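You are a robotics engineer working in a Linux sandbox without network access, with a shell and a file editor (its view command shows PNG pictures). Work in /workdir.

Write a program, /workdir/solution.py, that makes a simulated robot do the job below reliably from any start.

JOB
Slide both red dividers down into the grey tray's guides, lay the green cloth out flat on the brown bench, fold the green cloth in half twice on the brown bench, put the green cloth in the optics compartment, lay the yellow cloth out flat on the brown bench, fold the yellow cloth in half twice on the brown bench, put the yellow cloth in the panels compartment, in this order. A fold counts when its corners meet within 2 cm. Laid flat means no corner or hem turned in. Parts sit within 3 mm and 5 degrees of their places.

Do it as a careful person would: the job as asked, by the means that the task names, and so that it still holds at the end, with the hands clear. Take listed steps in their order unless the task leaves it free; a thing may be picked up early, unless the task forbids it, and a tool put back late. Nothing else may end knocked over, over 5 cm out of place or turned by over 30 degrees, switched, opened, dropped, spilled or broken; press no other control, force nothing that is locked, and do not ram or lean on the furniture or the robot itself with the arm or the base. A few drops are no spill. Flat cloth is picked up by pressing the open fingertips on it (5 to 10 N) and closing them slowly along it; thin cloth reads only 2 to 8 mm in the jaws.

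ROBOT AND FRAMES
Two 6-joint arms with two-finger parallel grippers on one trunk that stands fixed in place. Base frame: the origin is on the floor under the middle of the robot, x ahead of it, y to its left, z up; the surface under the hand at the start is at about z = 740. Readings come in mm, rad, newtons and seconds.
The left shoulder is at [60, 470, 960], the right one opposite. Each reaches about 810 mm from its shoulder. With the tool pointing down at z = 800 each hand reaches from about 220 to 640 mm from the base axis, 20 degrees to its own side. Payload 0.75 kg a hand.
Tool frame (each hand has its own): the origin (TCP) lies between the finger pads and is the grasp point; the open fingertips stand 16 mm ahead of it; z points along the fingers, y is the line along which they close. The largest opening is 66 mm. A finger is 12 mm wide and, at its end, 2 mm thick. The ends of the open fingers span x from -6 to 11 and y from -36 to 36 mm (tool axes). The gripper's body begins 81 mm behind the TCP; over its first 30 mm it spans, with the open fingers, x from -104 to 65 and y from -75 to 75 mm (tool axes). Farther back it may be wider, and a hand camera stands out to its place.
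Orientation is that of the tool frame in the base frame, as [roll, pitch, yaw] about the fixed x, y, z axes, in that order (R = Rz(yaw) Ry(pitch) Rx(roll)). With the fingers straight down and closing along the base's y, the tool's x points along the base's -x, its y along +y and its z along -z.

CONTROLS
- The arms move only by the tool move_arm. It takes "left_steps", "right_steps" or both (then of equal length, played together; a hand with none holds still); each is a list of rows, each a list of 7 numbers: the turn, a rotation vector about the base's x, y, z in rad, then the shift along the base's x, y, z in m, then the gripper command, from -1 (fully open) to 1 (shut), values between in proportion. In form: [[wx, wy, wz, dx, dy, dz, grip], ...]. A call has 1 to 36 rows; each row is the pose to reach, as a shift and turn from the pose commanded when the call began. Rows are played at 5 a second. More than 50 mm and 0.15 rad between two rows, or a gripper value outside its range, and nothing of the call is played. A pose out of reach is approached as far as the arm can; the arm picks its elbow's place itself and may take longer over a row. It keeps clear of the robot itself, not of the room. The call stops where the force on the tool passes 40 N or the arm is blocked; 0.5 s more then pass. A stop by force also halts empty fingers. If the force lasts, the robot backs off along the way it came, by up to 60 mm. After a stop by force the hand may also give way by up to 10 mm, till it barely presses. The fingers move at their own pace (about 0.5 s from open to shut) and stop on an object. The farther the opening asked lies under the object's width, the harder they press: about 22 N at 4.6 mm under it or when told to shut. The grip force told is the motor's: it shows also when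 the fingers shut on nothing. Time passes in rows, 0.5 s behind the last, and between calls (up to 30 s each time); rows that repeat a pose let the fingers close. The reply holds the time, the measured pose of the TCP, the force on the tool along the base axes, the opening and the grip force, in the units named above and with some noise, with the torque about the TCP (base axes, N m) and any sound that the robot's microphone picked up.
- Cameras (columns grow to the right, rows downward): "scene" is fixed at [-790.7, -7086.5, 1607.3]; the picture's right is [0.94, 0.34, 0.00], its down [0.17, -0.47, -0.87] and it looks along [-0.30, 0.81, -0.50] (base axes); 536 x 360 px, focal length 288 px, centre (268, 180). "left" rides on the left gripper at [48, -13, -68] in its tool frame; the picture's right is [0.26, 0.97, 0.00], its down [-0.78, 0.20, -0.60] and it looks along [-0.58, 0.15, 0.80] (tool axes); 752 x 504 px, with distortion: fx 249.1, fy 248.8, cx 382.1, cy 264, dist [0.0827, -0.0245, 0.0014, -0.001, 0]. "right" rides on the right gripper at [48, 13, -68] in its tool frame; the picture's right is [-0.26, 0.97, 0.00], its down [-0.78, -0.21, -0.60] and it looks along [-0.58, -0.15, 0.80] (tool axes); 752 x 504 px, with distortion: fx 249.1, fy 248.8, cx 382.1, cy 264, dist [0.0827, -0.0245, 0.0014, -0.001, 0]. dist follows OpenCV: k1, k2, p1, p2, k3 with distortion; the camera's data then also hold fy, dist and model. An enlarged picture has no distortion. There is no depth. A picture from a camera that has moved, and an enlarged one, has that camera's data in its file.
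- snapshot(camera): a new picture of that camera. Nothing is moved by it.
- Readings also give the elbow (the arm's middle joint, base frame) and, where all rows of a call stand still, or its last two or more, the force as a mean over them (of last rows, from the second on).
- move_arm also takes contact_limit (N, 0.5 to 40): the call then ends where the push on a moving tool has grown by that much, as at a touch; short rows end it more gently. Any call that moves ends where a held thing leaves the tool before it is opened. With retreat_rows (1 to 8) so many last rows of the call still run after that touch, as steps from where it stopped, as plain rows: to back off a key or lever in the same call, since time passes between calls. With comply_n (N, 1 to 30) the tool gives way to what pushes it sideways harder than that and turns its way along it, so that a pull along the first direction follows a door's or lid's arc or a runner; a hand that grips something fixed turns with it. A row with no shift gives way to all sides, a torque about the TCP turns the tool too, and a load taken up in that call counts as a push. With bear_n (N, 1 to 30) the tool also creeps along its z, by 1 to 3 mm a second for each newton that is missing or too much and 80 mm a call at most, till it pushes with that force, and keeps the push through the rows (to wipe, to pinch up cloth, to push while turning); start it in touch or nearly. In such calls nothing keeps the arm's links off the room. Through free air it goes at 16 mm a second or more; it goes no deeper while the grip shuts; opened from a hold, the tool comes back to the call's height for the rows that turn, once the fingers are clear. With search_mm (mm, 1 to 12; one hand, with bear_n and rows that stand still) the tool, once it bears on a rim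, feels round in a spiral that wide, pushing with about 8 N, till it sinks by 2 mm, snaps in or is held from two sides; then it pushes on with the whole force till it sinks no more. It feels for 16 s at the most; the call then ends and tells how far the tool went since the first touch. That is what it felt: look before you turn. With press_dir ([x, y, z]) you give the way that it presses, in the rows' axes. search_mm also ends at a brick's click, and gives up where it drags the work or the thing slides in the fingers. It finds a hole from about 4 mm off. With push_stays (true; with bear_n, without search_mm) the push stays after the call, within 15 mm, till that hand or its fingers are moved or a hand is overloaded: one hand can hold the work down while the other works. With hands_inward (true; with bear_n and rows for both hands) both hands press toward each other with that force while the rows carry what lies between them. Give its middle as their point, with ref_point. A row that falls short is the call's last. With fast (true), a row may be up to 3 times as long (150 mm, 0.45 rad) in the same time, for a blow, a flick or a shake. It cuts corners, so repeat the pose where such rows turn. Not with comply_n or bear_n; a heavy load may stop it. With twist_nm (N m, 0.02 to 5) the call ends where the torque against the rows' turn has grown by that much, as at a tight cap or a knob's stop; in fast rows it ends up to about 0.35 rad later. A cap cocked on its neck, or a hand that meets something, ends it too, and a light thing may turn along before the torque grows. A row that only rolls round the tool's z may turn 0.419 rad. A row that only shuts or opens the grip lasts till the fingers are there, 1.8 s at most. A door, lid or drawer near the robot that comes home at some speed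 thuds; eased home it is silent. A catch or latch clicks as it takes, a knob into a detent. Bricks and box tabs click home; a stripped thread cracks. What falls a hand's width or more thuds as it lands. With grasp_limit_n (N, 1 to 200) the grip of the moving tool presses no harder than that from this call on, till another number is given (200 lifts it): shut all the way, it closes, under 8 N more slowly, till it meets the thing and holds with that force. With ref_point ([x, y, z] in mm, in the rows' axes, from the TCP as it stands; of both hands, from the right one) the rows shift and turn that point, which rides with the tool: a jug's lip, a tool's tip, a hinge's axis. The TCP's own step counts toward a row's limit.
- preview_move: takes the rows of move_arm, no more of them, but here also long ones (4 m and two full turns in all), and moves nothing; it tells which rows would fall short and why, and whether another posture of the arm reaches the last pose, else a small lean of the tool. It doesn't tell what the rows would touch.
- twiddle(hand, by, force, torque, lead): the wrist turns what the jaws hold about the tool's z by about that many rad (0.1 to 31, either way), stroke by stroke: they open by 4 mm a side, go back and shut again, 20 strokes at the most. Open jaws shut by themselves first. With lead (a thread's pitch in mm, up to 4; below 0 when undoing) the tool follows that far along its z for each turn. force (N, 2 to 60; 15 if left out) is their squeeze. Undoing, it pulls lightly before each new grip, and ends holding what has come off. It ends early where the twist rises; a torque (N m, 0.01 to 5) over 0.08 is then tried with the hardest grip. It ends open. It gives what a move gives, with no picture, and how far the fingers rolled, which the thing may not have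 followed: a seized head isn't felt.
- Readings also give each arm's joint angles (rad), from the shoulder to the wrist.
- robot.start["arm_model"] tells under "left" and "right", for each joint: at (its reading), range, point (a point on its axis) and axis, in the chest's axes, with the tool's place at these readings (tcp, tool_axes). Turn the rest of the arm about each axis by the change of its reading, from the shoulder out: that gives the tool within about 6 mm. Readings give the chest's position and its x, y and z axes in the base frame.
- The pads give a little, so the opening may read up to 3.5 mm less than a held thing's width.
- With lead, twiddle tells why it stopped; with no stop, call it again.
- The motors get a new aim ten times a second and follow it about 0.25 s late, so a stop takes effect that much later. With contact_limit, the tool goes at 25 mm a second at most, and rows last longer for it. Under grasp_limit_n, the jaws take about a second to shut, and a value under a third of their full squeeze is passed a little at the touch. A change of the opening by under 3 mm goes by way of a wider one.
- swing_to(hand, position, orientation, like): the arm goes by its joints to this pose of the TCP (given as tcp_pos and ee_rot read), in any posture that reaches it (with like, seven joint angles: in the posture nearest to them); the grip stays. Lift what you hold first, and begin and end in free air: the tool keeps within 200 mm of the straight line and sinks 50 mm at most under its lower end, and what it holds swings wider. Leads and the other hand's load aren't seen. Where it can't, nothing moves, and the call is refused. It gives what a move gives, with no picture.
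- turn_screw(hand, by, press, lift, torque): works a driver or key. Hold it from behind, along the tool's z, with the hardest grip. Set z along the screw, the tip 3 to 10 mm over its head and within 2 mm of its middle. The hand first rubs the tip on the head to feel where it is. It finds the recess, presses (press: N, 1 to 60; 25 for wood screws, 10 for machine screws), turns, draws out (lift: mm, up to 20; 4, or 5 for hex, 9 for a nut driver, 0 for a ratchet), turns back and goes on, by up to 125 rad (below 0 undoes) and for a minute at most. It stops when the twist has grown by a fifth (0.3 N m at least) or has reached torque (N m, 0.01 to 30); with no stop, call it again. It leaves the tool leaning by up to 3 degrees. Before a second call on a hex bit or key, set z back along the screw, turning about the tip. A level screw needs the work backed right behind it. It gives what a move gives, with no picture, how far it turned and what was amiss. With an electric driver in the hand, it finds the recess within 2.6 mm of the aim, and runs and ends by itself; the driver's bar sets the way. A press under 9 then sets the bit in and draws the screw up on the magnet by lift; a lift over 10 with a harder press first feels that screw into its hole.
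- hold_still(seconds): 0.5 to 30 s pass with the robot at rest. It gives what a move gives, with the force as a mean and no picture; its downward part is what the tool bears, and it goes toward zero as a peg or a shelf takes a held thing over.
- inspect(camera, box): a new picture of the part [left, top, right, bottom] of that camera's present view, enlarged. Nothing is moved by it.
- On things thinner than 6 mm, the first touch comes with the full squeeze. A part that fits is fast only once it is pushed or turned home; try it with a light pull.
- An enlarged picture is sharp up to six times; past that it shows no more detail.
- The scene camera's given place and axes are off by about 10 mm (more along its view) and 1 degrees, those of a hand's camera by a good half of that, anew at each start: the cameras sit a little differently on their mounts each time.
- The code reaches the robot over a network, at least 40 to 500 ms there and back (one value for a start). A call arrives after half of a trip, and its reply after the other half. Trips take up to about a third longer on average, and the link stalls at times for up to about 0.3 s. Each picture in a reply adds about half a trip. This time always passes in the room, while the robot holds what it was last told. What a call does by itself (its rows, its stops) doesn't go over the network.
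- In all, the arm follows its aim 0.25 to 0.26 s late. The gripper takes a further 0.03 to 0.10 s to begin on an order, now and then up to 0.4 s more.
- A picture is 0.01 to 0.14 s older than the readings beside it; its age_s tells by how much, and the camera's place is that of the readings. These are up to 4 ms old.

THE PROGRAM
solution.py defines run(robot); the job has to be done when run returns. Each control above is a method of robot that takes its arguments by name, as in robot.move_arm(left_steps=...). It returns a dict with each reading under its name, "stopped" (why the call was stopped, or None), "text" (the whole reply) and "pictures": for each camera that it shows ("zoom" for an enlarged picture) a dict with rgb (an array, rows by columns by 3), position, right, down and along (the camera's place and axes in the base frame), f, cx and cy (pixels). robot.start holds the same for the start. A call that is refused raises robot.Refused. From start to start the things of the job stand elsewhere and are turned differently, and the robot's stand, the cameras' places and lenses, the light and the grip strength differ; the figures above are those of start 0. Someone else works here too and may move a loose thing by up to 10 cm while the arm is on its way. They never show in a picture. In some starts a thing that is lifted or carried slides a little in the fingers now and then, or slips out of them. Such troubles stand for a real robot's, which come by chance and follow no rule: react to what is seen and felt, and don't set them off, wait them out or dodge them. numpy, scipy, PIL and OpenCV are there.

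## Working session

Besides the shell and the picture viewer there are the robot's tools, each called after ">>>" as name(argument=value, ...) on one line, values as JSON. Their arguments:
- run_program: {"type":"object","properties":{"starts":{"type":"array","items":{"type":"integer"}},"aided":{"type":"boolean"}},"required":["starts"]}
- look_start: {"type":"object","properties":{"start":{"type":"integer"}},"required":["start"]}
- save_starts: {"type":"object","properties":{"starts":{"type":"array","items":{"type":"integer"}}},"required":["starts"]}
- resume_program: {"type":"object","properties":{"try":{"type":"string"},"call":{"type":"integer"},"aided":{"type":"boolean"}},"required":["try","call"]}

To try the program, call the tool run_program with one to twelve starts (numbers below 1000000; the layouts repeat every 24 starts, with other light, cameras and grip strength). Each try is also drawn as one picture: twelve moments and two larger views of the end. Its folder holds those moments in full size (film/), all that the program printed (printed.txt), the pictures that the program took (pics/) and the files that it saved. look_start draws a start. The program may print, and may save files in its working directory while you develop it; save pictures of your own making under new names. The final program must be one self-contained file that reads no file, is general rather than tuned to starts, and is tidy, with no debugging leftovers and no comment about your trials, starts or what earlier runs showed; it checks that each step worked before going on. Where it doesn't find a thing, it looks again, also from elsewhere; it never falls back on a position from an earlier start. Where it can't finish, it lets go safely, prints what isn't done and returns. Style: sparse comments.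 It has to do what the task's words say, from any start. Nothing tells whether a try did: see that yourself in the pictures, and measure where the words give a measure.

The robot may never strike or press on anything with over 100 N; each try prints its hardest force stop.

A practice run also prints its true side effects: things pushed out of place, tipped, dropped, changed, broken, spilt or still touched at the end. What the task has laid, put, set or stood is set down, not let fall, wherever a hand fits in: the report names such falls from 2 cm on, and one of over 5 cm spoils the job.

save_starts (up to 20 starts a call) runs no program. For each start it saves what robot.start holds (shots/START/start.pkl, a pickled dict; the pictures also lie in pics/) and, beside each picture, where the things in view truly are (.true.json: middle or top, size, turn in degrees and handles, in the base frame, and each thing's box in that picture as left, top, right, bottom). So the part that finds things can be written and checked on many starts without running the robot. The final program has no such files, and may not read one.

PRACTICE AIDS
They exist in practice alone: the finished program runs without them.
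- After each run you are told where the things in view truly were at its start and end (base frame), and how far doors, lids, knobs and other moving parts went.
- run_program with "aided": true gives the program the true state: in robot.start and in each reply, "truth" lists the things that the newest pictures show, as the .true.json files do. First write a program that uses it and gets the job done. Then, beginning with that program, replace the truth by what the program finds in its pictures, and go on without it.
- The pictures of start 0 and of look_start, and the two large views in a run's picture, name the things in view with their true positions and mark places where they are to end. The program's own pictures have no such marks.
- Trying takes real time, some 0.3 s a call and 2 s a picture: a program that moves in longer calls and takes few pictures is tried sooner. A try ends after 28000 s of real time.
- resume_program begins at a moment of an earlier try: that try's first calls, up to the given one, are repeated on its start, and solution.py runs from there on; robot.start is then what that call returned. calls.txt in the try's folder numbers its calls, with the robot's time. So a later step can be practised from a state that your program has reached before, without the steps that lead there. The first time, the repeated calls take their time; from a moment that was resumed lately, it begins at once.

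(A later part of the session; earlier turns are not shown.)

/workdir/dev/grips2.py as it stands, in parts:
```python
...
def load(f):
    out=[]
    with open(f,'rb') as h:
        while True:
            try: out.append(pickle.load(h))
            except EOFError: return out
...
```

```bash
cd /workdir; grep -l "slipped out" runs/*/out.txt | head; echo; grep -h -A1 " entered " runs/*/out.txt | grep -v '^--' | paste - - | sed 's/  */ /g' | cut -c1-120 | awk '!s[$0]++' | tail -60; grep -n "def track_tray" -A28 src/p3*.py; grep -h " tray \[" runs/090*/out.txt runs/064*/out.txt | awk '{print $0}' | sed 's/\[(\[.*//' | awk '{if ($NF>1.5) print}' | cut -c1-150 | head -30
```

```text
runs/014_start16/out.txt

[61s c40 r64] entered [[ 89.5 -0.44 15.12]	 [-89.5 0.27 14.57]] [-3.1 -0.2 0.3]
[85s c54 r85] entered [[ 90.26 -1.36 13.28]	 [-88.73 -0.14 12.92]] [-3.1 0. -0.3]
[61s c39 r67] entered [[ 90.21 0.46 14.11]	 [-88.79 0.55 13.57]] [-3.7 -1. -0.8]
[87s c53 r90] entered [[ 89.74 -0.22 12.8 ]	 [-89.26 -0.92 13.33]] [-3.2 -1.9 0.5]
[74s c40 r73] entered [[ 89.2 -1.59 16.71]	 [-89.8 -0.87 16.84]] [-3.2 -0.1 -0.6]
[132s c69 r119] entered [[ 89.33 0.12 12.84]	 [-89.67 0.59 13.69]] [-1.6 -0.2 0.5]
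[59s c40 r61] entered [[ 90. -0.03 17.23]	 [-89. -0.01 16.66]] [-5.3 -1.2 0.6]
[85s c57 r83] entered [[ 90.17 -0.12 13.25]	 [-88.82 1.43 13.25]] [-5.4 -0.5 0.4]
[57s c39 r59] entered [[ 89.23 0.12 13.21]	 [-89.77 0.08 13.62]] [-4. 0.6 -0.3]
[82s c53 r77] entered [[ 90.45 0.19 12.83]	 [-88.55 0.08 12.96]] [-3.1 -0.9 -0.2]
[63s c39 r58] entered [[ 89.32 0.3 14.45]	 [-89.68 0.04 14.49]] [-4. -1.9 -0.5]
[115s c68 r95] entered [[ 89.54 0.63 13.62]	 [-89.46 0.27 13.71]] [-2.4 -1.8 0.1]
[59s c40 r56] entered [[ 89.67 -0.43 15.11]	 [-89.32 -0.85 15.06]] [-3.7 -0.6 -0.1]
[84s c54 r73] entered [[ 89.82 0.43 14.38]	 [-89.18 0.19 13.52]] [-1.9 -0.8 -0.1]
[60s c39 r60] entered [[ 90.18 0.94 12.81]	 [-88.82 0.33 13.97]] [-3.8 -0.2 0. ]
[86s c53 r79] entered [[ 89.48 -0.16 13.07]	 [-89.52 -0.99 13.44]] [-2.3 -1.6 0.4]
[59s c40 r58] entered [[ 89.54 -1.56 13.58]	 [-89.46 -1.29 12.99]] [-3.1 0. -0.1]
[82s c54 r76] entered [[ 89.57 0.3 13.54]	 [-89.42 -0.59 13.71]] [-2.5 -0.2 0.8]
[58s c39 r58] entered [[ 89.34 0.21 14.47]	 [-89.66 -0.04 14.11]] [-5.8 -1.8 1.2]
[82s c54 r76] entered [[ 90.16 1. 13.04]	 [-88.84 1.84 12.46]] [-4.9 0.2 0.6]
[66s c40 r58] entered [[ 88.87 -1.02 14.19]	 [-90.13 -0.41 13.73]] [-2.5 0.4 -0.7]
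[94s c54 r76] entered [[ 87.5 1.11 12.7 ]	 [-91.49 -0.36 13.83]] [-2.8 -0.4 -0.5]
[60s c39 r60] entered [[ 87.73 -1.31 13.64]	 [-91.26 -1.02 14.29]] [-4.1 -0.3 -0.1]
[109s c68 r94] entered [[ 88.91 -0.03 14.84]	 [-90.08 -0.62 14.3 ]] [-3.2 -1.2 -0.5]
[63s c39 r56] entered [[ 90.12 0.07 14.05]	 [-88.87 -0.08 14.52]] [-3.3 -1.3 0. ]
[113s c67 r90] entered [[ 89.52 0.4 14.2 ]	 [-89.48 0.02 14.06]] [-1.8 -0.6 -0.7]
[57s c38 r52] entered [[ 90.14 -0.45 14.68]	 [-88.86 0.1 13.43]] [-1.9 -0.3 0.1]
[79s c51 r67] entered [[ 90.19 0.63 14.2 ]	 [-88.81 0.28 13.56]] [-3. 0.8 -0.5]
[77s c39 r60] entered [[ 89.8 0.89 12.89]	 [-89.19 0.74 14.53]] [-3.5 -0.6 0. ]
[109s c54 r80] entered [[ 88.64 1.5 13.19]	 [-90.36 0.43 13.28]] [-4.6 -3.3 -0.2]
[58s c39 r67] entered [[ 89.03 -0.65 16.08]	 [-89.97 -0.13 16.36]] [-3.9 -1.4 -1.1]
[81s c54 r92] entered [[ 89.8 -0.69 13.91]	 [-89.19 0.77 14.21]] [-4.2 -0.2 1. ]
[63s c38 r68] entered [[ 89.95 0.04 13.51]	 [-89.05 0.06 14.09]] [-3. -0.6 -2. ]
[90s c52 r94] entered [[ 87.87 1.5 13.1 ]	 [-91.13 0.17 13.74]] [-2. -0.8 -0.3]
[59s c39 r69] entered [[ 86.2 -2.52 12.18]	 [-92.79 -0.85 13.47]] [-3.9 -1.1 0.7]
[110s c69 r120] entered [[ 89.34 -0.76 15.62]	 [-89.66 -1.33 14.83]] [-2.9 0. 1.8]
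[62s c39 r65] entered [[ 89.63 0. 15.87]	 [-89.36 0.51 14.69]] [-3.1 -1.4 -1.1]
[112s c68 r116] entered [[ 89.14 -0.6 13.31]	 [-89.86 0.02 13.53]] [-1.7 -1.2 0. ]
[58s c39 r65] entered [[ 89.22 -0.43 13.02]	 [-89.77 -0.28 13.99]] [-3.3 -0.7 0.1]
[82s c53 r87] entered [[ 90.03 -0.45 13.93]	 [-88.97 -0.43 13.09]] [-1.9 0. -0.2]
[78s c40 r77] entered [[ 89.14 2.27 16.55]	 [-89.86 1.42 16.36]] [-3. 0. -0.4]
[108s c54 r108] entered [[ 91.8 -5.23 25.79]	 [-87.19 -7.13 25.48]] [-4.9 -2.2 12.3]
[120s c60 r119] entered [[ 89.5 -4.35 26.23]	 [-89.5 -4.84 26.86]] [-4.8 -3. 11.2]
[131s c66 r130] entered [[ 92.1 -4.56 30.48]	 [-86.87 -7.06 33.14]] [-8.1 -2.4 18.1]
[143s c72 r142] entered [[ 89.26 -0.92 14.59]	 [-89.73 -2.25 15.94]] [-2.4 -3.2 0.2]
[58s c40 r87] entered [[ 89.62 0.12 14.69]	 [-89.38 0.23 14.33]] [-6.4 -1.3 -0.2]
[82s c55 r109] entered [[ 90.04 0.29 13.54]	 [-88.95 1.73 12.87]] [-4.2 -0.1 0.7]
[56s c39 r84] entered [[ 88.31 0.01 14.01]	 [-90.69 0.05 13.07]] [-3.2 -0.7 0.1]
[81s c53 r105] entered [[ 90.05 -0.27 11.94]	 [-88.95 -0.76 12.54]] [-2.2 0.3 0. ]
[64s c40 r89] entered [[ 93.09 -1.95 21.34]	 [-85.89 -1.36 18.97]] [-5.2 -1.1 2.9]
[74s c46 r98] entered [[ 92.47 -0.27 18.51]	 [-86.5 -2.11 15.91]] [-3.9 -1.9 1.5]
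[126s c75 r139] entered [[ 90.24 0.47 13.93]	 [-88.76 -0.02 13.98]] [-3.7 -1.2 0.7]
[162s c94 r165] entered [[ 90.09 -0.21 19.56]	 [-88.91 -0.67 18.74]] [-4.7 -2.6 0.5]
[60s c39 r92] entered [[ 90.4 0.49 13.4 ]	 [-88.6 -0.43 13.65]] [-4.2 -1.4 -0.7]
[88s c54 r115] entered [[ 94.09 -4.36 22.9 ]	 [-84.9 -5.62 21.75]] [-4.2 -1.4 11.5]
[96s c59 r123] entered [[ 90.42 -3.75 20.28]	 [-88.58 -4.42 20.62]] [-2.7 -3.4 6.7]
[72s c39 r98] entered [[ 89.2 -0.6 15.98]	 [-89.8 0.46 16.41]] [-3.1 -0.8 0.4]
[130s c68 r145] entered [[ 89.5 0.25 13.22]	 [-89.5 0.06 13.35]] [-2.5 -0.6 -0.3]
[57s c39 r87] entered [[ 89.4 0.2 12.57]	 [-89.6 0.25 13.08]] [-3.1 -1. 0.1]
[83s c54 r109] entered [[ 89.3 0.1 15.15]	 [-89.7 0.63 14.07]] [-1.9 -0.5 -0.4]
84:    def track_tray(self, views, guess=None):
85-        """Measures the tray anew, as it is loose; tells how far it has moved."""
86-        sights = [(view.wood_edges().without(self.bench.corners()[self.bench.outline(view.p)], view.p, view.R, 0.015),
87-                   view.p, view.R) for view in views]
88-        tray, support = fit_box(guess or self.tray, sights, [30, 30, 0.01, 1e-4, 1e-4, 0.1],
89-                                (0.3, 0.2, 0.12, 0.06, 0.03, 0.015, 0.008), hollow=True)
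90-        share = support.sum() / max(sum(len(edges.rays) for edges, _, _ in sights), 1)
91-        moved = norm(tray.corners() - self.tray.corners()).max()
92-        trace("tray", tray.centre, np.degrees(heading(tray.R[:, 0])), support[support > 0], share, moved, [(t["centre"], t["yaw"]) for t in truth("cloth tray")])  #dbg
93-        if (support >= 4).sum() < (1 if moved < 3 else 2) or share < 0.5:
94-            raise Failure("the tray isn't where it was")
95-        self.tray = tray
96-        return moved
97-
98-    def refine(self, tolerances=(0.01, 0.005)):
99-        size = len(ERROR_SPREAD)
100-        for tolerance in tolerances:
101-            groups, weights = [], []
102-            for arm in self.arms:
103-                sights = [sight[1:] for sight in self.sights if sight[0] is arm]
104-                posture = [np.array(part) for part in zip(*(sight[0] for sight in sights))]
105-                told = [np.array(part) for part in zip(*(sight[1] for sight in sights))]
106-                rays, pairs, owners = [], [], []
107-                for i, (p, R) in enumerate(zip(*arm.true_camera(posture, *told, arm.errors))):
108-                    outline = np.vstack([self.bench.outline(p), self.tray.outline(p)[:, ::-1] + 8])
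109-                    corners = np.vstack([self.bench.corners(), self.tray.corners()])
110-                    found, which = sights[i][2].match(corners[outline], p, R, tolerance)
111-                    rays.append(found)
112-                    pairs.append(outline[which])
[75s c51 r102] tray [ 525.37 -259.31  757.  ] 2.39 [61 30] 0.57 10.86 
[76s c53 r104] tray [ 524.91 -259.    757.  ] 2.96 [53 27] 0.54 2.72 
[94s c62 r118] tray [ 526.4  -260.28  757.  ] 0.12 [146  40  43  28  45  26 151  39] 1.0 12.83 
[74s c50 r99] tray [ 480.   -507.51  757.  ] 0.45 [ 10 123] 1.0 1.56 
[90s c57 r118] tray [ 474.84 -310.33  757.  ] 0.01 [ 4 91  5] 0.9 3.93 
[109s c66 r133] tray [ 479.11 -309.77  757.  ] -0.03 [ 39  22 119  42 137  41  41  22] 1.0 4.39 
[74s c50 r102] tray [ 469.37 -413.84  757.  ] 0.05 [84 27] 1.0 2.13 
[96s c61 r119] tray [ 470.17 -414.27  757.  ] -0.28 [135  48  48  25  48  26 140  43] 1.0 2.11 
[74s c50 r84] tray [ 523.78 -259.75  757.  ] 2.34 [50 29] 0.59 11.27 
[94s c61 r103] tray [ 526.35 -260.62  757.  ] 0.05 [145  41  44  26  44  26 150  39] 1.0 11.24 
[103s c59 r106] tray [ 478.03 -412.23  757.  ] -0.25 [ 45  25 113  41 126  41  48  24] 1.0 1.69 
[52s c36 r63] tray [ 480.03 -303.43  757.  ] 1.2 [39  2  2 47] 0.54 7.45 
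[102s c65 r112] tray [ 480.49 -307.15  757.  ] 0.29 [137   1  32] 1.0 7.17 
[105s c65 r108] tray [ 486.51 -211.17  757.  ] -0.2 [132   1  31] 1.0 1.77 
[99s c51 r100] tray [ 527.14 -353.9   757.  ] 0.12 [20 49 16] 0.53 2.11 
[134s c69 r134] tray [ 523.52 -354.64  757.  ] -0.38 [54  5 16 17] 0.51 5.23 
[158s c79 r155] tray [ 526.54 -353.5   757.  ] 0.26 [ 44  24 126  50 137  50  47  22] 1.0 5.32 
```

```bash
cd /workdir; grep -B8 -A6 "slipped out" runs/014_start16/out.txt | cut -c1-200; python - <<'E'
import pickle,glob
for r in sorted(glob.glob('runs/090_*')+glob.glob('runs/064_*')):
    f=open(r+'/rec.pkl','rb'); last=None; t=0; out=[]
    while True:
        try: e=pickle.load(f)
        except EOFError: break
        if e[0]=='reply': t=e[1]['time_s']; rp=e[1]
        if e[0]=='view' and e[5]:
            for x in e[5]:
                if x['name']=='cloth tray':
                    c=(tuple(x['centre']),x['yaw'])
                    if last is None or max(abs(a-b) for a,b in zip(c[0],last[0]))>2: out.append((t,e[1],c)); last=c
                    
    print(r,out)
E
```

```text
[694s c498 r667] refit [-0.69 -0.24 -0.46] [-1.24  1.01  0.47] 155 0.81
[694s c498 r667] held [-39.75   0.24  16.68] world [652.28 101.35 813.36] [ -1.28  -1.16 144.85] [([527.0, -261.0, 780.0], 90.0, 90), ([648.0, 95.0, 813.0], 145.0, 1)]
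[697s c500 r672] refit [-0.43 -0.26 -1.  ] [ 1.24  0.49 -0.33] 207 0.77
[697s c500 r672] FAIL the divider isn't in the fingers
[718s c514 r690] dividers [(array([339.47, -18.34, 762.87]), np.float64(89.8), np.float64(1.0)), (array([ 541.63, -257.94,  766.55]), np.float64(90.3), np.float64(0.93)), (array([ 524.21, -257.87,  76
[723s c516 r693] refit [-0.58 -0.08 -1.43] [0.06 1.17 0.06] 318 1.0
[727s c518 r695] grasp right 11.2 [-0.1  -1.06 -1.33] [0. 0.] [-40.95   0.    -0.  ]
[730s c519 r696] STOP stopped in row 6 (right hand): the held thing left the tool; the commanded pose is now the measured one
[730s c519 r696] FAIL the divider slipped out
[749s c533 r712] dividers [(array([338.96, -24.09, 762.41]), np.float64(89.3), np.float64(1.0)), (array([ 539.11, -257.9 ,  770.49]), np.float64(87.3), np.float64(0.93)), (array([ 553.45, -302.24,  74
[755s c535 r715] refit [-0.48 -0.19 -0.5 ] [ 0.09  0.26 -0.02] 320 1.0
[760s c537 r717] grasp right 11.2 [-0.17  0.35 -1.28] [0. 0.] [-41.02  -0.     0.  ]
[762s c539 r720] refit [ 0.08 -0.12 -0.26] [-0.06 -0.19 -0.24] 345 1.0
[762s c539 r720] held [-40.75  -0.12  -1.05] world [336.39 -28.59 812.08] [-0.18  0.66 88.93] [([527.0, -261.0, 780.0], 90.0, 90), ([332.0, -31.0, 812.0], 88.0, 1)]
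[765s c541 r723] refit [-0.02  0.06  0.03] [ 0.53  0.08 -0.1 ] 216 1.0
runs/064_start0 [(2.2, 2, ((527.0, -260.0, 757.0), -90.0))]
runs/064_start1 [(1.9, 2, ((477.0, -410.0, 757.0), -90.0))]
runs/064_start12 [(1.8, 2, ((477.0, -310.0, 757.0), -90.0))]
runs/064_start2 [(3.0, 2, ((477.0, -210.0, 757.0), -90.0)), (644.8, 316, ((475.0, -215.0, 757.0), -89.0))]
runs/064_start3 [(1.6, 2, ((477.0, -310.0, 757.0), -90.0))]
runs/064_start9 [(3.6, 2, ((527.0, -360.0, 757.0), -90.0))]
runs/090_start0 [(2.2, 2, ((527.0, -260.0, 757.0), -90.0)), (410.0, 209, ((536.0, -257.0, 757.0), -91.0)), (737.9, 361, ((546.0, -253.0, 757.0), -92.0)), (745.3, 365, ((555.0, -252.0, 757.0), -93.0))]
runs/090_start11 [(2.2, 2, ((477.0, -510.0, 757.0), -90.0))]
runs/090_start2 [(3.0, 2, ((477.0, -210.0, 757.0), -90.0)), (436.4, 221, ((480.0, -209.0, 757.0), -90.0))]
runs/090_start4 [(2.1, 2, ((477.0, -310.0, 757.0), -90.0))]
runs/090_start5 [(1.9, 2, ((527.0, -360.0, 757.0), -90.0))]
runs/090_start7 [(1.6, 2, ((477.0, -410.0, 757.0), -90.0))]
```

```bash
cd /workdir && wc -l src/*.py dev/dbg.py && ls && cat src/pa_fold.py
```

```text
   145 src/p0_base.py
   308 src/p1_arm.py
   237 src/p2_view.py
   137 src/p3_survey.py
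   146 src/p4_cell.py
   125 src/p5_dividers.py
   283 src/p6_insert.py
   124 src/p7_sheet.py
   275 src/p8_hands.py
   248 src/p9_cloth.py
   145 src/pa_fold.py
    59 src/pb_run.py
   142 dev/dbg.py
  2374 total
dev
pics
runs
shots
solution.py
src
start0
MOST_STEPS, MOST_MISSES = 60, 8
# How far the hands take the cloth from its edge, and how far the doubled end then stands out of the hand.
RIDGE_INSET, END_DEPTH, PACK_INSET, END_OVERHANG = 14.0, 26.0, 15.0, 9.0
STRIP_REACH = 550.0


def is_folded(sheet, folds, slack=0.0):
    """Whether the silhouette is that of the cloth with its edges meeting, folded once or twice."""
    if abs(sheet.cover * 2 ** folds - 1) > 0.16:
        return False
    corners, sides, gaps = sheet.measures()
    excess = sides - CLOTH_SIDE / np.tile([2, folds], 2)
    trace("folded?", folds, excess.round(), gaps.round(), overshoot(sheet.outline, corners))  #dbg
    return max(np.abs(excess).max() - 17, gaps.max() - 14, overshoot(sheet.outline, corners) - 12) < slack


class ClothWork(Spreader):
    """Spreads, folds and stows one cloth."""

    def run(self, compartment):
        """Goes on by what each look shows; a fold that fails is begun again from the flat cloth."""
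        folds = 0
        for _ in range(MOST_STEPS):
            try:
                sheet = self.look((230, 190, 130)[folds])
                hopeful = self.missed < 2
                if hopeful and folds == 2 and is_folded(sheet, 2):
                    trace("RES F2", spread_of(self.colour))  #dbg
                    trace_close(self, sheet)  #dbg
                    if self.cell.scene.tray.clearance(sheet.centre) > -40:
                        self.stow(sheet, compartment)
                    if self.lies_stowed(compartment):
                        return
                    folds = 0
                elif hopeful and folds and is_folded(sheet, 1):
                    trace("RES F1", pairs_of(self.colour))  #dbg
                    folds = 2
                    self.second_fold(sheet)
                elif hopeful and self.lies_flat(sheet):
                    trace("RES flat", flat_of(self.colour))  #dbg
                    folds, self.marks, self.best, self.touches = 1, [], 0.0, []
                    self.first_fold(sheet)
                else:
                    if folds: trace("RES undone", folds, spread_of(self.colour), pairs_of(self.colour))  #dbg
                    folds = 0
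                    self.spread(sheet)
                self.missed = 0
            except Failure as failure:
                trace_failure(failure)  #dbg
                self.missed += 1
                self.put_down()
                if self.missed >= MOST_MISSES:
                    raise
        raise Failure(f"the {self.colour} cloth doesn't stay folded")

    def first_fold(self, sheet):
        """Lifts the cloth by the middles of its side hems, so that it hangs doubled, and draws it over the bench's edge."""
        cell, hands, (left, right) = self.cell, self.hands, self.cell.arms
        far_left, near_left, near_right, far_right = quadrangle(sheet.outline)
        along = unit(far_left + near_left - far_right - near_right)
        skew = (far_left + far_right - near_left - near_right) @ along / 8
        ends = {left: (far_left + near_left) / 2 + skew * across(along), right: (far_right + near_right) / 2 - skew * across(along)}
        trace("skew", skew)  #dbg
        hands.take({arm: Grip(end - arm.side * RIDGE_INSET * along, across(along), 35, 3.5, facing=-arm.side * along)
                    for arm, end in ends.items()}, sheet, push=10)
        trace_cloth(self, "took")  #dbg
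        yaws = {arm: -arm.side * np.pi / 2 for arm in cell.arms}
        middle, span, turn = (left.tip + right.tip) / 2, norm(left.tip - right.tip), wrap(heading(along) - np.pi / 2)
        hands.move_pair([hands.pair_poses(raised(middle, 60), span, {arm: yaws[arm] + turn for arm in yaws}, turn),
                         hands.pair_poses(raised(middle, 135), span, yaws)], step=16, rest=2)
        trace_cloth(self, "hanging")  #dbg
        hands.check_hold(cell.arms)
        x = max(self.edge + 22, 275) + CLOTH_SIDE / 4
        y = left.shoulder[1] - np.sqrt(STRIP_REACH ** 2 - (x - 27 - left.shoulder[0]) ** 2) + CLOTH_SIDE / 2 - 9
        way = [(self.edge - 20, 135, -0.4), (self.edge - 15, 75, -0.5), (self.edge + 40, 45, -0.5), (self.edge + 85, 25, -0.35),
               (x + 30, 15, -0.4), (x + 50, 10, -0.4)]
        hands.move_pair(hands.pair_way(way, y, yaws), step=16, rest=1)
        trace_cloth(self, "laid")  #dbg
        self.where = vec(x, y)
        hands.release(cell.arms, vec(1, 0), 22, rise=0)

    def second_fold(self, sheet):
        """Lifts the doubled cloth's right end near its corners, drawing the rest after it, and lays it on the left end."""
        cell, hands, (arm, watcher) = self.cell, self.hands, self.cell.arms
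        far_left, near_left, near_right, far_right = quadrangle(sheet.outline)
        end, other_end = (near + SQ.get('in', 38) * unit(far - near) for near, far in ((near_right, far_right), (near_left, far_left)))
        outward = unit(end - other_end)
        end = sheet.outline[norm(sheet.outline - end).argmin()]
        hands.take({arm: scoop(end, outward, SQ.get('d', END_DEPTH), steps=(4.5, 1.8))}, sheet)
        trace_cloth(self, "took")  #dbg
        start, (yaw, lean), shift = arm.tip[:2], yaw_and_lean(arm.pose[1]), 155 * outward
        cell.move({arm: [hands.held_pose(arm, raised(start + far * outward, height), yaw, lean, 0.3)
                         for far, height in ((10, 50), (115, 70), (115, 115))],
                   watcher: [cell.viewpoint(watcher, raised(other_end + shift), height=330, back=330)]}, step=12, rest=1)
        trace_cloth(self, "drawn")  #dbg
        roll = SQ.get('roll', 0.7)
        hands.check_hold([arm])
        view = cell.snap(watcher, ring(other_end + shift, 120))
        moved, misfit = sheet.motion_seen([view], other_end, 90, [10, 20, 0.1], shift)
        if misfit > 4:
            raise Failure("the lower half has moved")
        self.where = moved((far_left + near_left) / 2 + outward * CLOTH_SIDE / 4)
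        goal, way = moved(other_end + SQ.get('over', 16) * outward), moved(other_end) - moved(other_end + outward)
        path = [hands.held_pose(arm, raised(goal - far * way, height), yaw + wrap(heading(way) - heading(-outward)), -roll * share * way, 0.3)
                for far, height, share in SQ.get('path', [(125, 108, 0.5), (80, 104, 0.7), (45, 84, 1), (18, 55, 1), (4, 30, 1), (0, 15, 1)])]
        for k in (2, 4) if SQ.get('film', 1) else ():  #dbg
            cell.move({arm: path[k - 2:k]}, step=14); trace_image('hang', cell.snap(watcher, ring(other_end + shift, 150)).rgb[..., ::-1])  #dbg
        cell.move({arm: path[4 * SQ.get('film', 1):]}, step=14, rest=1)
        cell.settle({arm: path[-1]}, within=2, tries=1)
        trace_cloth(self, "turned")  #dbg
        trace_image('hang', cell.snap(watcher, ring(other_end + shift, 120)).rgb[..., ::-1])  #dbg
        hands.release([arm], way, SQ.get('sweep', 25), SQ.get('rise', 3))
        trace_cloth(self, "released")  #dbg
        trace("RES F2 raw", spread_of(self.colour))  #dbg
        if SQ.get('smooth', 0): hands.smooth({arm: (moved(near_left), unit(moved(near_left) - self.where))}, 44)

    def stow(self, sheet, compartment):
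        """Takes the folded cloth by its closed corner and draws it low over the tray's rim into the compartment."""
        cell, hands, arm = self.cell, self.hands, self.cell.right
        cell.look_into_tray()
        goal, axes = compartments(cell.scene.tray)[compartment], cell.scene.tray.R[:2, :2]
        _, open_corner, _, corner = quadrangle(sheet.outline)
        outward, diagonal = unit(corner - open_corner), heading(axes @ (np.sign(np.diag(axes)) * [1, -1]))
        hands.take({arm: Grip(corner - PACK_INSET * outward, across(outward), 42, 6)}, sheet)
        trace_cloth(self, "took")  #dbg
        # On the way to the far compartment the dividers hold one side of the cloth back, so that it trails askew.
        way, askew = direction(diagonal - 0.05 * compartment), direction(diagonal - 0.22 * compartment)
        yaw = yaw_and_lean(arm.pose[1])[0] + wrap(heading(way) - heading(outward))
        end = goal + askew * (CLOTH_SIDE / 4 * np.sqrt(2) - PACK_INSET)
        path = [(arm.tip[:2] + 30 * outward, 30, 0)] + [(end - far * way, height, lean) for far, height, lean in (
            (250, 55, 0), (170, 60, 0), (75, 55, 0), (35, 32, 0.15), (0, 15, 0.25))]
        cell.move({arm: [hands.held_pose(arm, raised(xy, height), yaw, lean * way) for xy, height, lean in path]}, step=10, rest=1)
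        trace_cloth(self, "laid")  #dbg
        self.where = goal
        hands.release([arm], way, 6, rise=0, opening=20)

    def lies_stowed(self, compartment):
        cell = self.cell
        goal = compartments(cell.scene.tray)[compartment]
        cell.park(cell.left)
        sheet = Sheet([cell.look_at_compartment(goal)], self.colour, cell.scene.tray, goal, reach=200, cell=1, height=7)
        trace_sheet(self, sheet)  #dbg
        trace("RES stow", spread_of(self.colour), I(sheet.centre - goal))  #dbg
        inside = np.abs((sheet.outline - goal) @ cell.scene.tray.R[:2, :2]) < COMPARTMENT_HALF + 14
        return is_folded(sheet, 2, slack=9) and inside.all()
```

```bash
cd /workdir && cat src/p8*.py
```

```text
PINCH_PUSH, SMOOTH_PUSH = 7.0, 5.0
SCOOP_GAP = 8.0
MOST_TILT = 0.3
LIFTED_X = 385.0
CORNER_INSET = 13
HEM_DEPTH = 24.0


class Grip:
    """A way to take cloth: the open fingers stand either side of xy, along the line jaw.

    In a scoop the finger that jaw points to stands a step lower, on the bare bench, and pushes the
    edge, with all its layers, against the other one. Fingers that both stand on cloth take its top layer.
    """

    def __init__(self, xy, jaw, opening, strictness=1.0, steps=(0.0, 0.0), facing=(0.0, 0.0), trust=0.0):
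        self.xy, self.jaw, self.opening, self.strictness, self.steps = xy, jaw, opening, strictness, steps
        self.facing, self.trust, self.scoops = facing, trust, any(steps)


def scoop(edge, outward, depth, facing=(0.0, 0.0), steps=(1.0, 0.0)):
    return Grip(edge - outward * (depth - SCOOP_GAP) / 2, outward, depth + SCOOP_GAP, 3.5, steps, facing, 1.0)


def tilt_turn(outward, step, opening):
    """The turn that sets the outer finger this step lower."""
    return rot(min(step / max(opening, 1), MOST_TILT) * np.cross(UP, outward))


def hem_grips(sheet, first, last):
    """Scoops at both ends of the hem between these indices of the outline, the hands facing each other."""
    along, grips = unit(sheet.outline[last] - sheet.outline[first]), []
    for index, way in ((first, 1), (last, -1)):
        edge, outward = sheet.edge(index + way * CORNER_INSET)[0], sheet.edge(index + way * 24)[1]
        grips.append(scoop(edge, unit(outward - across(along)), HEM_DEPTH, way * along))
    return grips


def tip_grip(tip):
    return Grip(tip.xy - 15 * tip.outward, across(tip.outward), 38, trust=tip.trust)


def top_grip(tip):
    return Grip(tip.xy - 38 * tip.outward, across(tip.outward), 44, 0.5, trust=tip.trust)


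class Hands:
    """The ways of taking, carrying and laying down cloth."""

    def __init__(self, cell):
        self.cell = cell

    def grip_poses(self, arm, grip):
        """Costs and poses with the jaws level, as near to the grip's line as the reach allows."""
        tip, facing, options = raised(grip.xy), heading(across(grip.jaw)), []
        for yaw in facing + np.arange(24) * np.pi / 12:
            for lean in (0, 0.15, -0.15, 0.3, -0.3, 0.45, -0.45, 0.6, -0.6):
                cost = grip.strictness * abs(wrap(yaw - facing, np.pi)) + 1.5 * abs(abs(lean) - 0.3 * (not grip.scoops)) \
                    + 0.15 * abs(wrap(yaw - arm.bearing(tip)))
                R = tool_rotation(yaw, lean * direction(yaw))
                if cost < 3.6 and direction(yaw) @ grip.facing >= 0 and min(arm.ease(tip, R), arm.ease(tip + 30 * UP, R)) > 0.25 \
                        and self.can_stand(tip, R, grip.opening):
                    options.append((cost, tip, R))
        return sorted(options, key=lambda option: option[0])

    def can_stand(self, tip, R, opening):
        """Whether both fingers are on the bench or in the tray, with nothing of the hand on the tray's rim."""
        scene = self.cell.scene
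        fingers = tip + np.array([[x, side * (opening / 2 + y), z] for side in (1, -1)
                                  for x, y, z in ((5, 2, 0), (-5, 2, 0), (-20, 17, -38), (13, 17, -38))]) @ R.T
        body = tip + np.array([[x, y, -97] for x in (-104, 65) for y in (-60, 0, 60)]) @ R.T
        gaps = scene.tray.clearance(fingers)
        return (gaps.min() > 4 or gaps.max() < -8) and scene.bench.clearance(fingers[[0, 1, 4, 5]]).max() < 2 \
            and np.maximum(scene.tray.clearance(body), body[:, 2] - BENCH_Z - 50).min() > 4

    def idle_pose(self, arm):
        return arm.pose if self.holds(arm) else self.cell.rest_pose(arm)

    def plan(self, grips):
        """The cost of the best poses for these grips that keep the arms apart, and the poses; or None."""
        cell = self.cell
        left, right = ([(cost, (tip, R), arm.spheres(tip, R)) for cost, tip, R in
                        (self.grip_poses(arm, grips[arm])[:40] if arm in grips else [(0, *self.idle_pose(arm))])]
                       for arm in cell.arms)
        for a, b in sorted(((a, b) for a in left for b in right), key=lambda pair: pair[0][0] + pair[1][0]):
            if spheres_gap(a[2], b[2]) > 25:
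                return a[0] + b[0], {arm: pose for arm, pose in zip(cell.arms, (a[1], b[1])) if arm in grips}
        return None

    def take(self, grips, sheet=None, floor=0.0, push=PINCH_PUSH):
        """Takes the cloth with these grips; a hand that misses tries again, wider.

        Given the sheet, a close look first makes sure that it still lies as it did.
        """
        cell, plan = self.cell, self.plan(grips)
        if not plan:
            raise Failure("the cloth is out of reach")
        idle = {arm: self.idle_pose(arm) for arm in cell.arms}
        for wider in (0, 5, 12):
            poses, openings, outwards = {}, {}, {}
            for arm, (tip, R) in plan[1].items():
                if not wider or not self.holds(arm):
                    outward = outwards[arm] = grips[arm].scoops * np.sign(R[:2, 1] @ grips[arm].jaw) * R[:, 1]
                    openings[arm] = min(grips[arm].opening + wider, MAX_OPENING)
                    poses[arm] = tip + floor * UP - outward * wider / 2, tilt_turn(outward, grips[arm].steps[0], openings[arm]) @ R
            if poses:
                cell.go(idle | {arm: (tip + 30 * UP, R, openings[arm]) for arm, (tip, R) in poses.items()}, height=90, rest=1)
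                if sheet:
                    poses = {arm: (tip + self.shift(sheet, arm, tip), R) for arm, (tip, R) in poses.items()}
                self.pinch(poses, outwards, {arm: grips[arm].steps for arm in poses}, push)
            idle = {}
        trace_miss(self, grips)  #dbg
        self.check_hold(grips)

    def shift(self, sheet, arm, tip):
        moved, misfit = sheet.motion_seen([self.cell.snap(arm)], tip[:2], 40, [4, 4, 0.02])
        shift = moved(tip[:2]) - tip[:2]
        if 4 < misfit < np.inf or norm(shift) > 16:
            raise Failure("the cloth has moved")
        return np.r_[shift, 0]

    def pinch(self, poses, outwards, steps, push):
        """Presses the open fingertips down, closes them, in a scoop toward the inner one, and lifts a little."""
        cell, above = self.cell, {arm: (tip + 12 * UP, R) for arm, (tip, R) in poses.items()}
        cell.move({arm: [pose] for arm, pose in above.items()}, step=14, rest=1)
        cell.settle(above, within=1.3, tries=2)
        cell.move({arm: [(tip + (2 + 5 * norm(R[:2, 2])) * UP, R)] for arm, (tip, R) in poses.items()},
                  step=5, rest=2, push=push)
        slides, tracks = {arm: -outwards[arm] * arm.opening / 2 for arm in poses}, {arm: [] for arm in poses}
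        rows = max(int(arm.opening / (2.7 if any(steps[arm]) else 5)) for arm in poses)
        for arm in poses:
            level = tilt_turn(outwards[arm], outwards[arm] @ arm.pose[1][:, 1] * -arm.pose[1][2, 1], 1).T @ arm.read_R
            for share in np.minimum(np.arange(1, rows + 3) / rows, 1):
                R = tilt_turn(outwards[arm], np.interp(share, [0, 1], steps[arm]), max((1 - share) * arm.opening, 12)) @ level
                tracks[arm].append((arm.read_p + share * slides[arm] + (arm.read_R - R) @ TIP, R, (1 - share) * arm.opening, push))
        cell.play(tracks)
        trace("closed", [((arm.tip - poses[arm][0] - slides[arm]).round(1).tolist(), arm.width) for arm in poses])  #dbg
        cell.move({arm: [(tip + 1.2 * slides[arm] + 20 * UP, R)] for arm, (tip, R) in poses.items()}, step=7, rest=1)
        trace("took", [(arm.name[0], arm.width, int(np.degrees(yaw_and_lean(R)[0])), round(float(norm(yaw_and_lean(R)[1])), 2)) for arm, (tip, R) in poses.items()])  #dbg

    @staticmethod
    def holds(arm):
        return arm.opening == 0 and arm.width > 0.5

    def check_hold(self, arms):
        for arm in arms:
            if not self.holds(arm):
                raise Failure(f"the {arm.name} hand doesn't hold the cloth")

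    @staticmethod
    def held_pose(arm, tip, yaw, lean=(0.0, 0.0), wanted=0.6):
        lean = min(lean[0], (tip[0] - STAND_FRONT - 94) / 100), lean[1]
        R = arm.reaching(tip, yaw, max_lean=0.95, lean=lean, wanted=wanted)
        if R is None:
            raise Failure(f"the cloth is out of the {arm.name} hand's reach")
        return tip, R

    def release(self, arms, outward, sweep=20.0, rise=10.0, opening=50.0):
        """Opens a little toward the held edge, wipes it over, and opens wide on the way up."""
        paths, outward = {}, np.r_[outward, 0]
        for arm in arms:
            tip, R = arm.pose
            paths[arm] = [(*self.held_pose(arm, tip + far * outward + up * UP, *yaw_and_lean(R), wanted=0.3), width) for far, up, width in
                          ((9, 2, 20), (9 + sweep, 3 + rise, 20), (9 + sweep, 40, 20), (9 + sweep, 75, opening))]
        self.cell.move({arm: path[:1] for arm, path in paths.items()}, step=3.5, rest=1)
        self.cell.move({arm: path[1:] for arm, path in paths.items()}, step=9)

    def touch(self, poses):
        """Comes down on these poses and presses lightly."""
        cell = self.cell
        cell.go({arm: cell.rest_pose(arm) for arm in cell.arms}
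                | {arm: (tip + 45 * UP, R, 0) for arm, (tip, R) in poses.items()}, height=90)
        cell.move({arm: [(tip + 14 * UP, R)] for arm, (tip, R) in poses.items()}, step=14, rest=1)
        cell.move({arm: [(tip + (3 + 5 * norm(R[:2, 2])) * UP, R)] for arm, (tip, R) in poses.items()}, step=5, rest=2, push=SMOOTH_PUSH)

    def draw_apart(self, grips, gain):
        """Presses both hands' fingertips on the cloth and slides them this much farther apart."""
        cell, (left, right), plan = self.cell, self.cell.arms, self.plan(grips)
        if not plan:
            return
        poses = plan[1]
        self.touch(poses)
        way, span = unit((left.tip - right.tip) * [1, 1, 0]), norm(left.tip - right.tip) + gain
        for _ in range(3):
            missing = span - norm(left.tip - right.tip)
            trace("apart", gain, missing)  #dbg
            if missing > 2.5:
                shifts = np.linspace(0, missing / 2, int(missing / 5) + 2)[1:]
                cell.play({arm: [(arm.read_p + arm.side * far * way, arm.read_R, 0, SMOOTH_PUSH) for far in [*shifts, shifts[-1]]]
                           for arm in poses})
        cell.move({arm: [(arm.tip + 40 * UP, R)] for arm, (_, R) in poses.items()}, step=12)

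    def smooth(self, corners, reach):
        """Holds the cloth down with one finger while the other one strokes a corner (point, way out) flat."""
        cell = self.cell
        plan = corners and self.plan({arm: Grip(xy - (reach - 4) * outward, outward, reach, 2.5, (1.0, 0.0))
                                      for arm, (xy, outward) in corners.items()})
        if not plan:
            return
        ways = {arm: np.sign(R[:2, 1] @ corners[arm][1]) * R[:, 1] for arm, (_, R) in plan[1].items()}
        poses = {arm: (tip, tilt_turn(ways[arm], -2.5, reach) @ R) for arm, (tip, R) in plan[1].items()}
        self.touch(poses)
        openings = np.minimum(np.arange(5, reach + 12, 5), reach)
        cell.play({arm: [(arm.read_p + (ways[arm] / 2 + 0.03 * UP) * w, arm.read_R, w, SMOOTH_PUSH) for w in openings] for arm in poses})
        cell.move({arm: [(arm.tip + 40 * UP, R)] for arm, (tip, R) in poses.items()}, step=12)

    def pair_poses(self, middle, span, yaws, turn=0.0, lean=(0.0, 0.0)):
        """Both hands this far apart, the left one at left when turn is 0, their fingers leaning inward."""
        way = across(direction(turn))
        for inward in np.interp(span, [140, 230], [0.5, 0.2]) + np.arange(5) * 0.1:
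            poses = {arm: self.held_pose(arm, middle + np.r_[way, 0] * arm.side * span / 2, yaws[arm],
                                         np.array(lean) - way * arm.side * inward) for arm in self.cell.arms}
            if hands_gap(*poses.values()) > 22:
                break
        return poses

    def move_pair(self, steps, **options):
        self.cell.move({arm: [poses[arm] for poses in steps] for arm in self.cell.arms}, **options)

    def lift_pair(self, middle):
        """Carries what both hands hold to hang across the robot's front; gives the hands' yaws there."""
        left, right = arms = self.cell.arms
        start, span = (left.tip + right.tip) / 2, norm(left.tip - right.tip)
        turn = wrap(heading(left.tip - right.tip) - np.pi / 2)
        now = {arm: arm.bearing(arm.tip) + wrap(yaw_and_lean(arm.pose[1])[0] - arm.bearing(arm.tip)) for arm in arms}
        rise = {arm: self.held_pose(arm, raised(arm.tip, 70), *yaw_and_lean(arm.pose[1])) for arm in arms}
        for kept in (1, 0.6, 0.3, 0):
            yaws = {arm: arm.side * np.clip(arm.side * kept * (now[arm] - turn), -2.4, 0.9) for arm in arms}
            with suppress(Failure):
                steps = [self.pair_poses(start + (middle - start) * vec(share, share, high), span,
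                                         {arm: now[arm] + share * (yaws[arm] - now[arm]) for arm in arms}, turn * (1 - share))
                         for share, high in ((0.15, 0.6), (0.45, 0.9), (0.75, 1), (1, 1))]
                self.move_pair([rise] + steps, step=26)
                trace("lifted", kept, np.degrees([turn, *yaws.values()]).round(), span, left.width, right.width)  #dbg
                return yaws
        raise Failure("the hands can't lift the cloth together")

    def pair_way(self, way, y, yaws):
        """Poses along (x, height, forward lean), with the hands turned toward the front if they must be."""
        span = norm(self.cell.left.tip - self.cell.right.tip)
        for share in (1, 0.6, 0.3, 0):
            with suppress(Failure):
                steps = [self.pair_poses(raised((x, y), height), span, {arm: share * yaws[arm] for arm in yaws}, lean=(lean, 0))
                         for x, height, lean in way]
                if min(hands_gap(*poses.values()) for poses in steps) > 10:
                    return steps
        raise Failure("the hands can't lay the cloth together")

    def fling(self, y, near, yaws):
        """Swings the hanging cloth forward and brings it down toward the robot, trailing."""
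        steps = self.pair_way([(LIFTED_X, 300, 0.4), (505, 300, 0.45), (628, 300, 0.5), (628, 300, 0.5), (540, 217, 0.5),
                               (451, 133, 0.5), (near + 70, 50, 0.4), (near + 22, 16, 0.15), (near, 10, 0)], y, yaws)
        self.move_pair(steps[:1], rest=2)
        self.move_pair(steps[1:-2], step=140, turn=0.4, fast=True)
        self.move_pair(steps[-2:], step=18, rest=1)

    def drape(self, y, edge, far, yaws):
        """Lets the cloth down in front of the bench and draws it up over the edge, so that it trails flat."""
        steps = self.pair_way([(edge - 28, 300, -0.4), (edge - 20, 165, -0.5), (edge + 45, 85, -0.5), (edge + 130, 38, -0.35),
                               (far - 30, 16, -0.1), (far, 11, 0)], y, yaws)
        self.move_pair(steps, step=26, rest=1)

    def stretch(self, most):
        """Draws the hands apart step by step till the cloth holds them back."""
        left, right = arms = self.cell.arms
        way, span = unit(left.tip - right.tip), norm(left.tip - right.tip)
        if span > most - 12:
            return
        for _ in range(14):
            self.cell.move({arm: [(arm.tip + arm.side * 9 * way, arm.pose[1])] for arm in arms}, step=5)
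            before, span = span, norm(left.tip - right.tip)
            if span - before < 9 or span > most - 9 or not all(map(self.holds, arms)):
                break
        self.cell.move({arm: [(arm.tip - arm.side * (18 - span + before) / 2 * way, arm.pose[1])] for arm in arms})
        trace("stretch", span, norm(left.tip - right.tip), left.width, right.width)  #dbg
```

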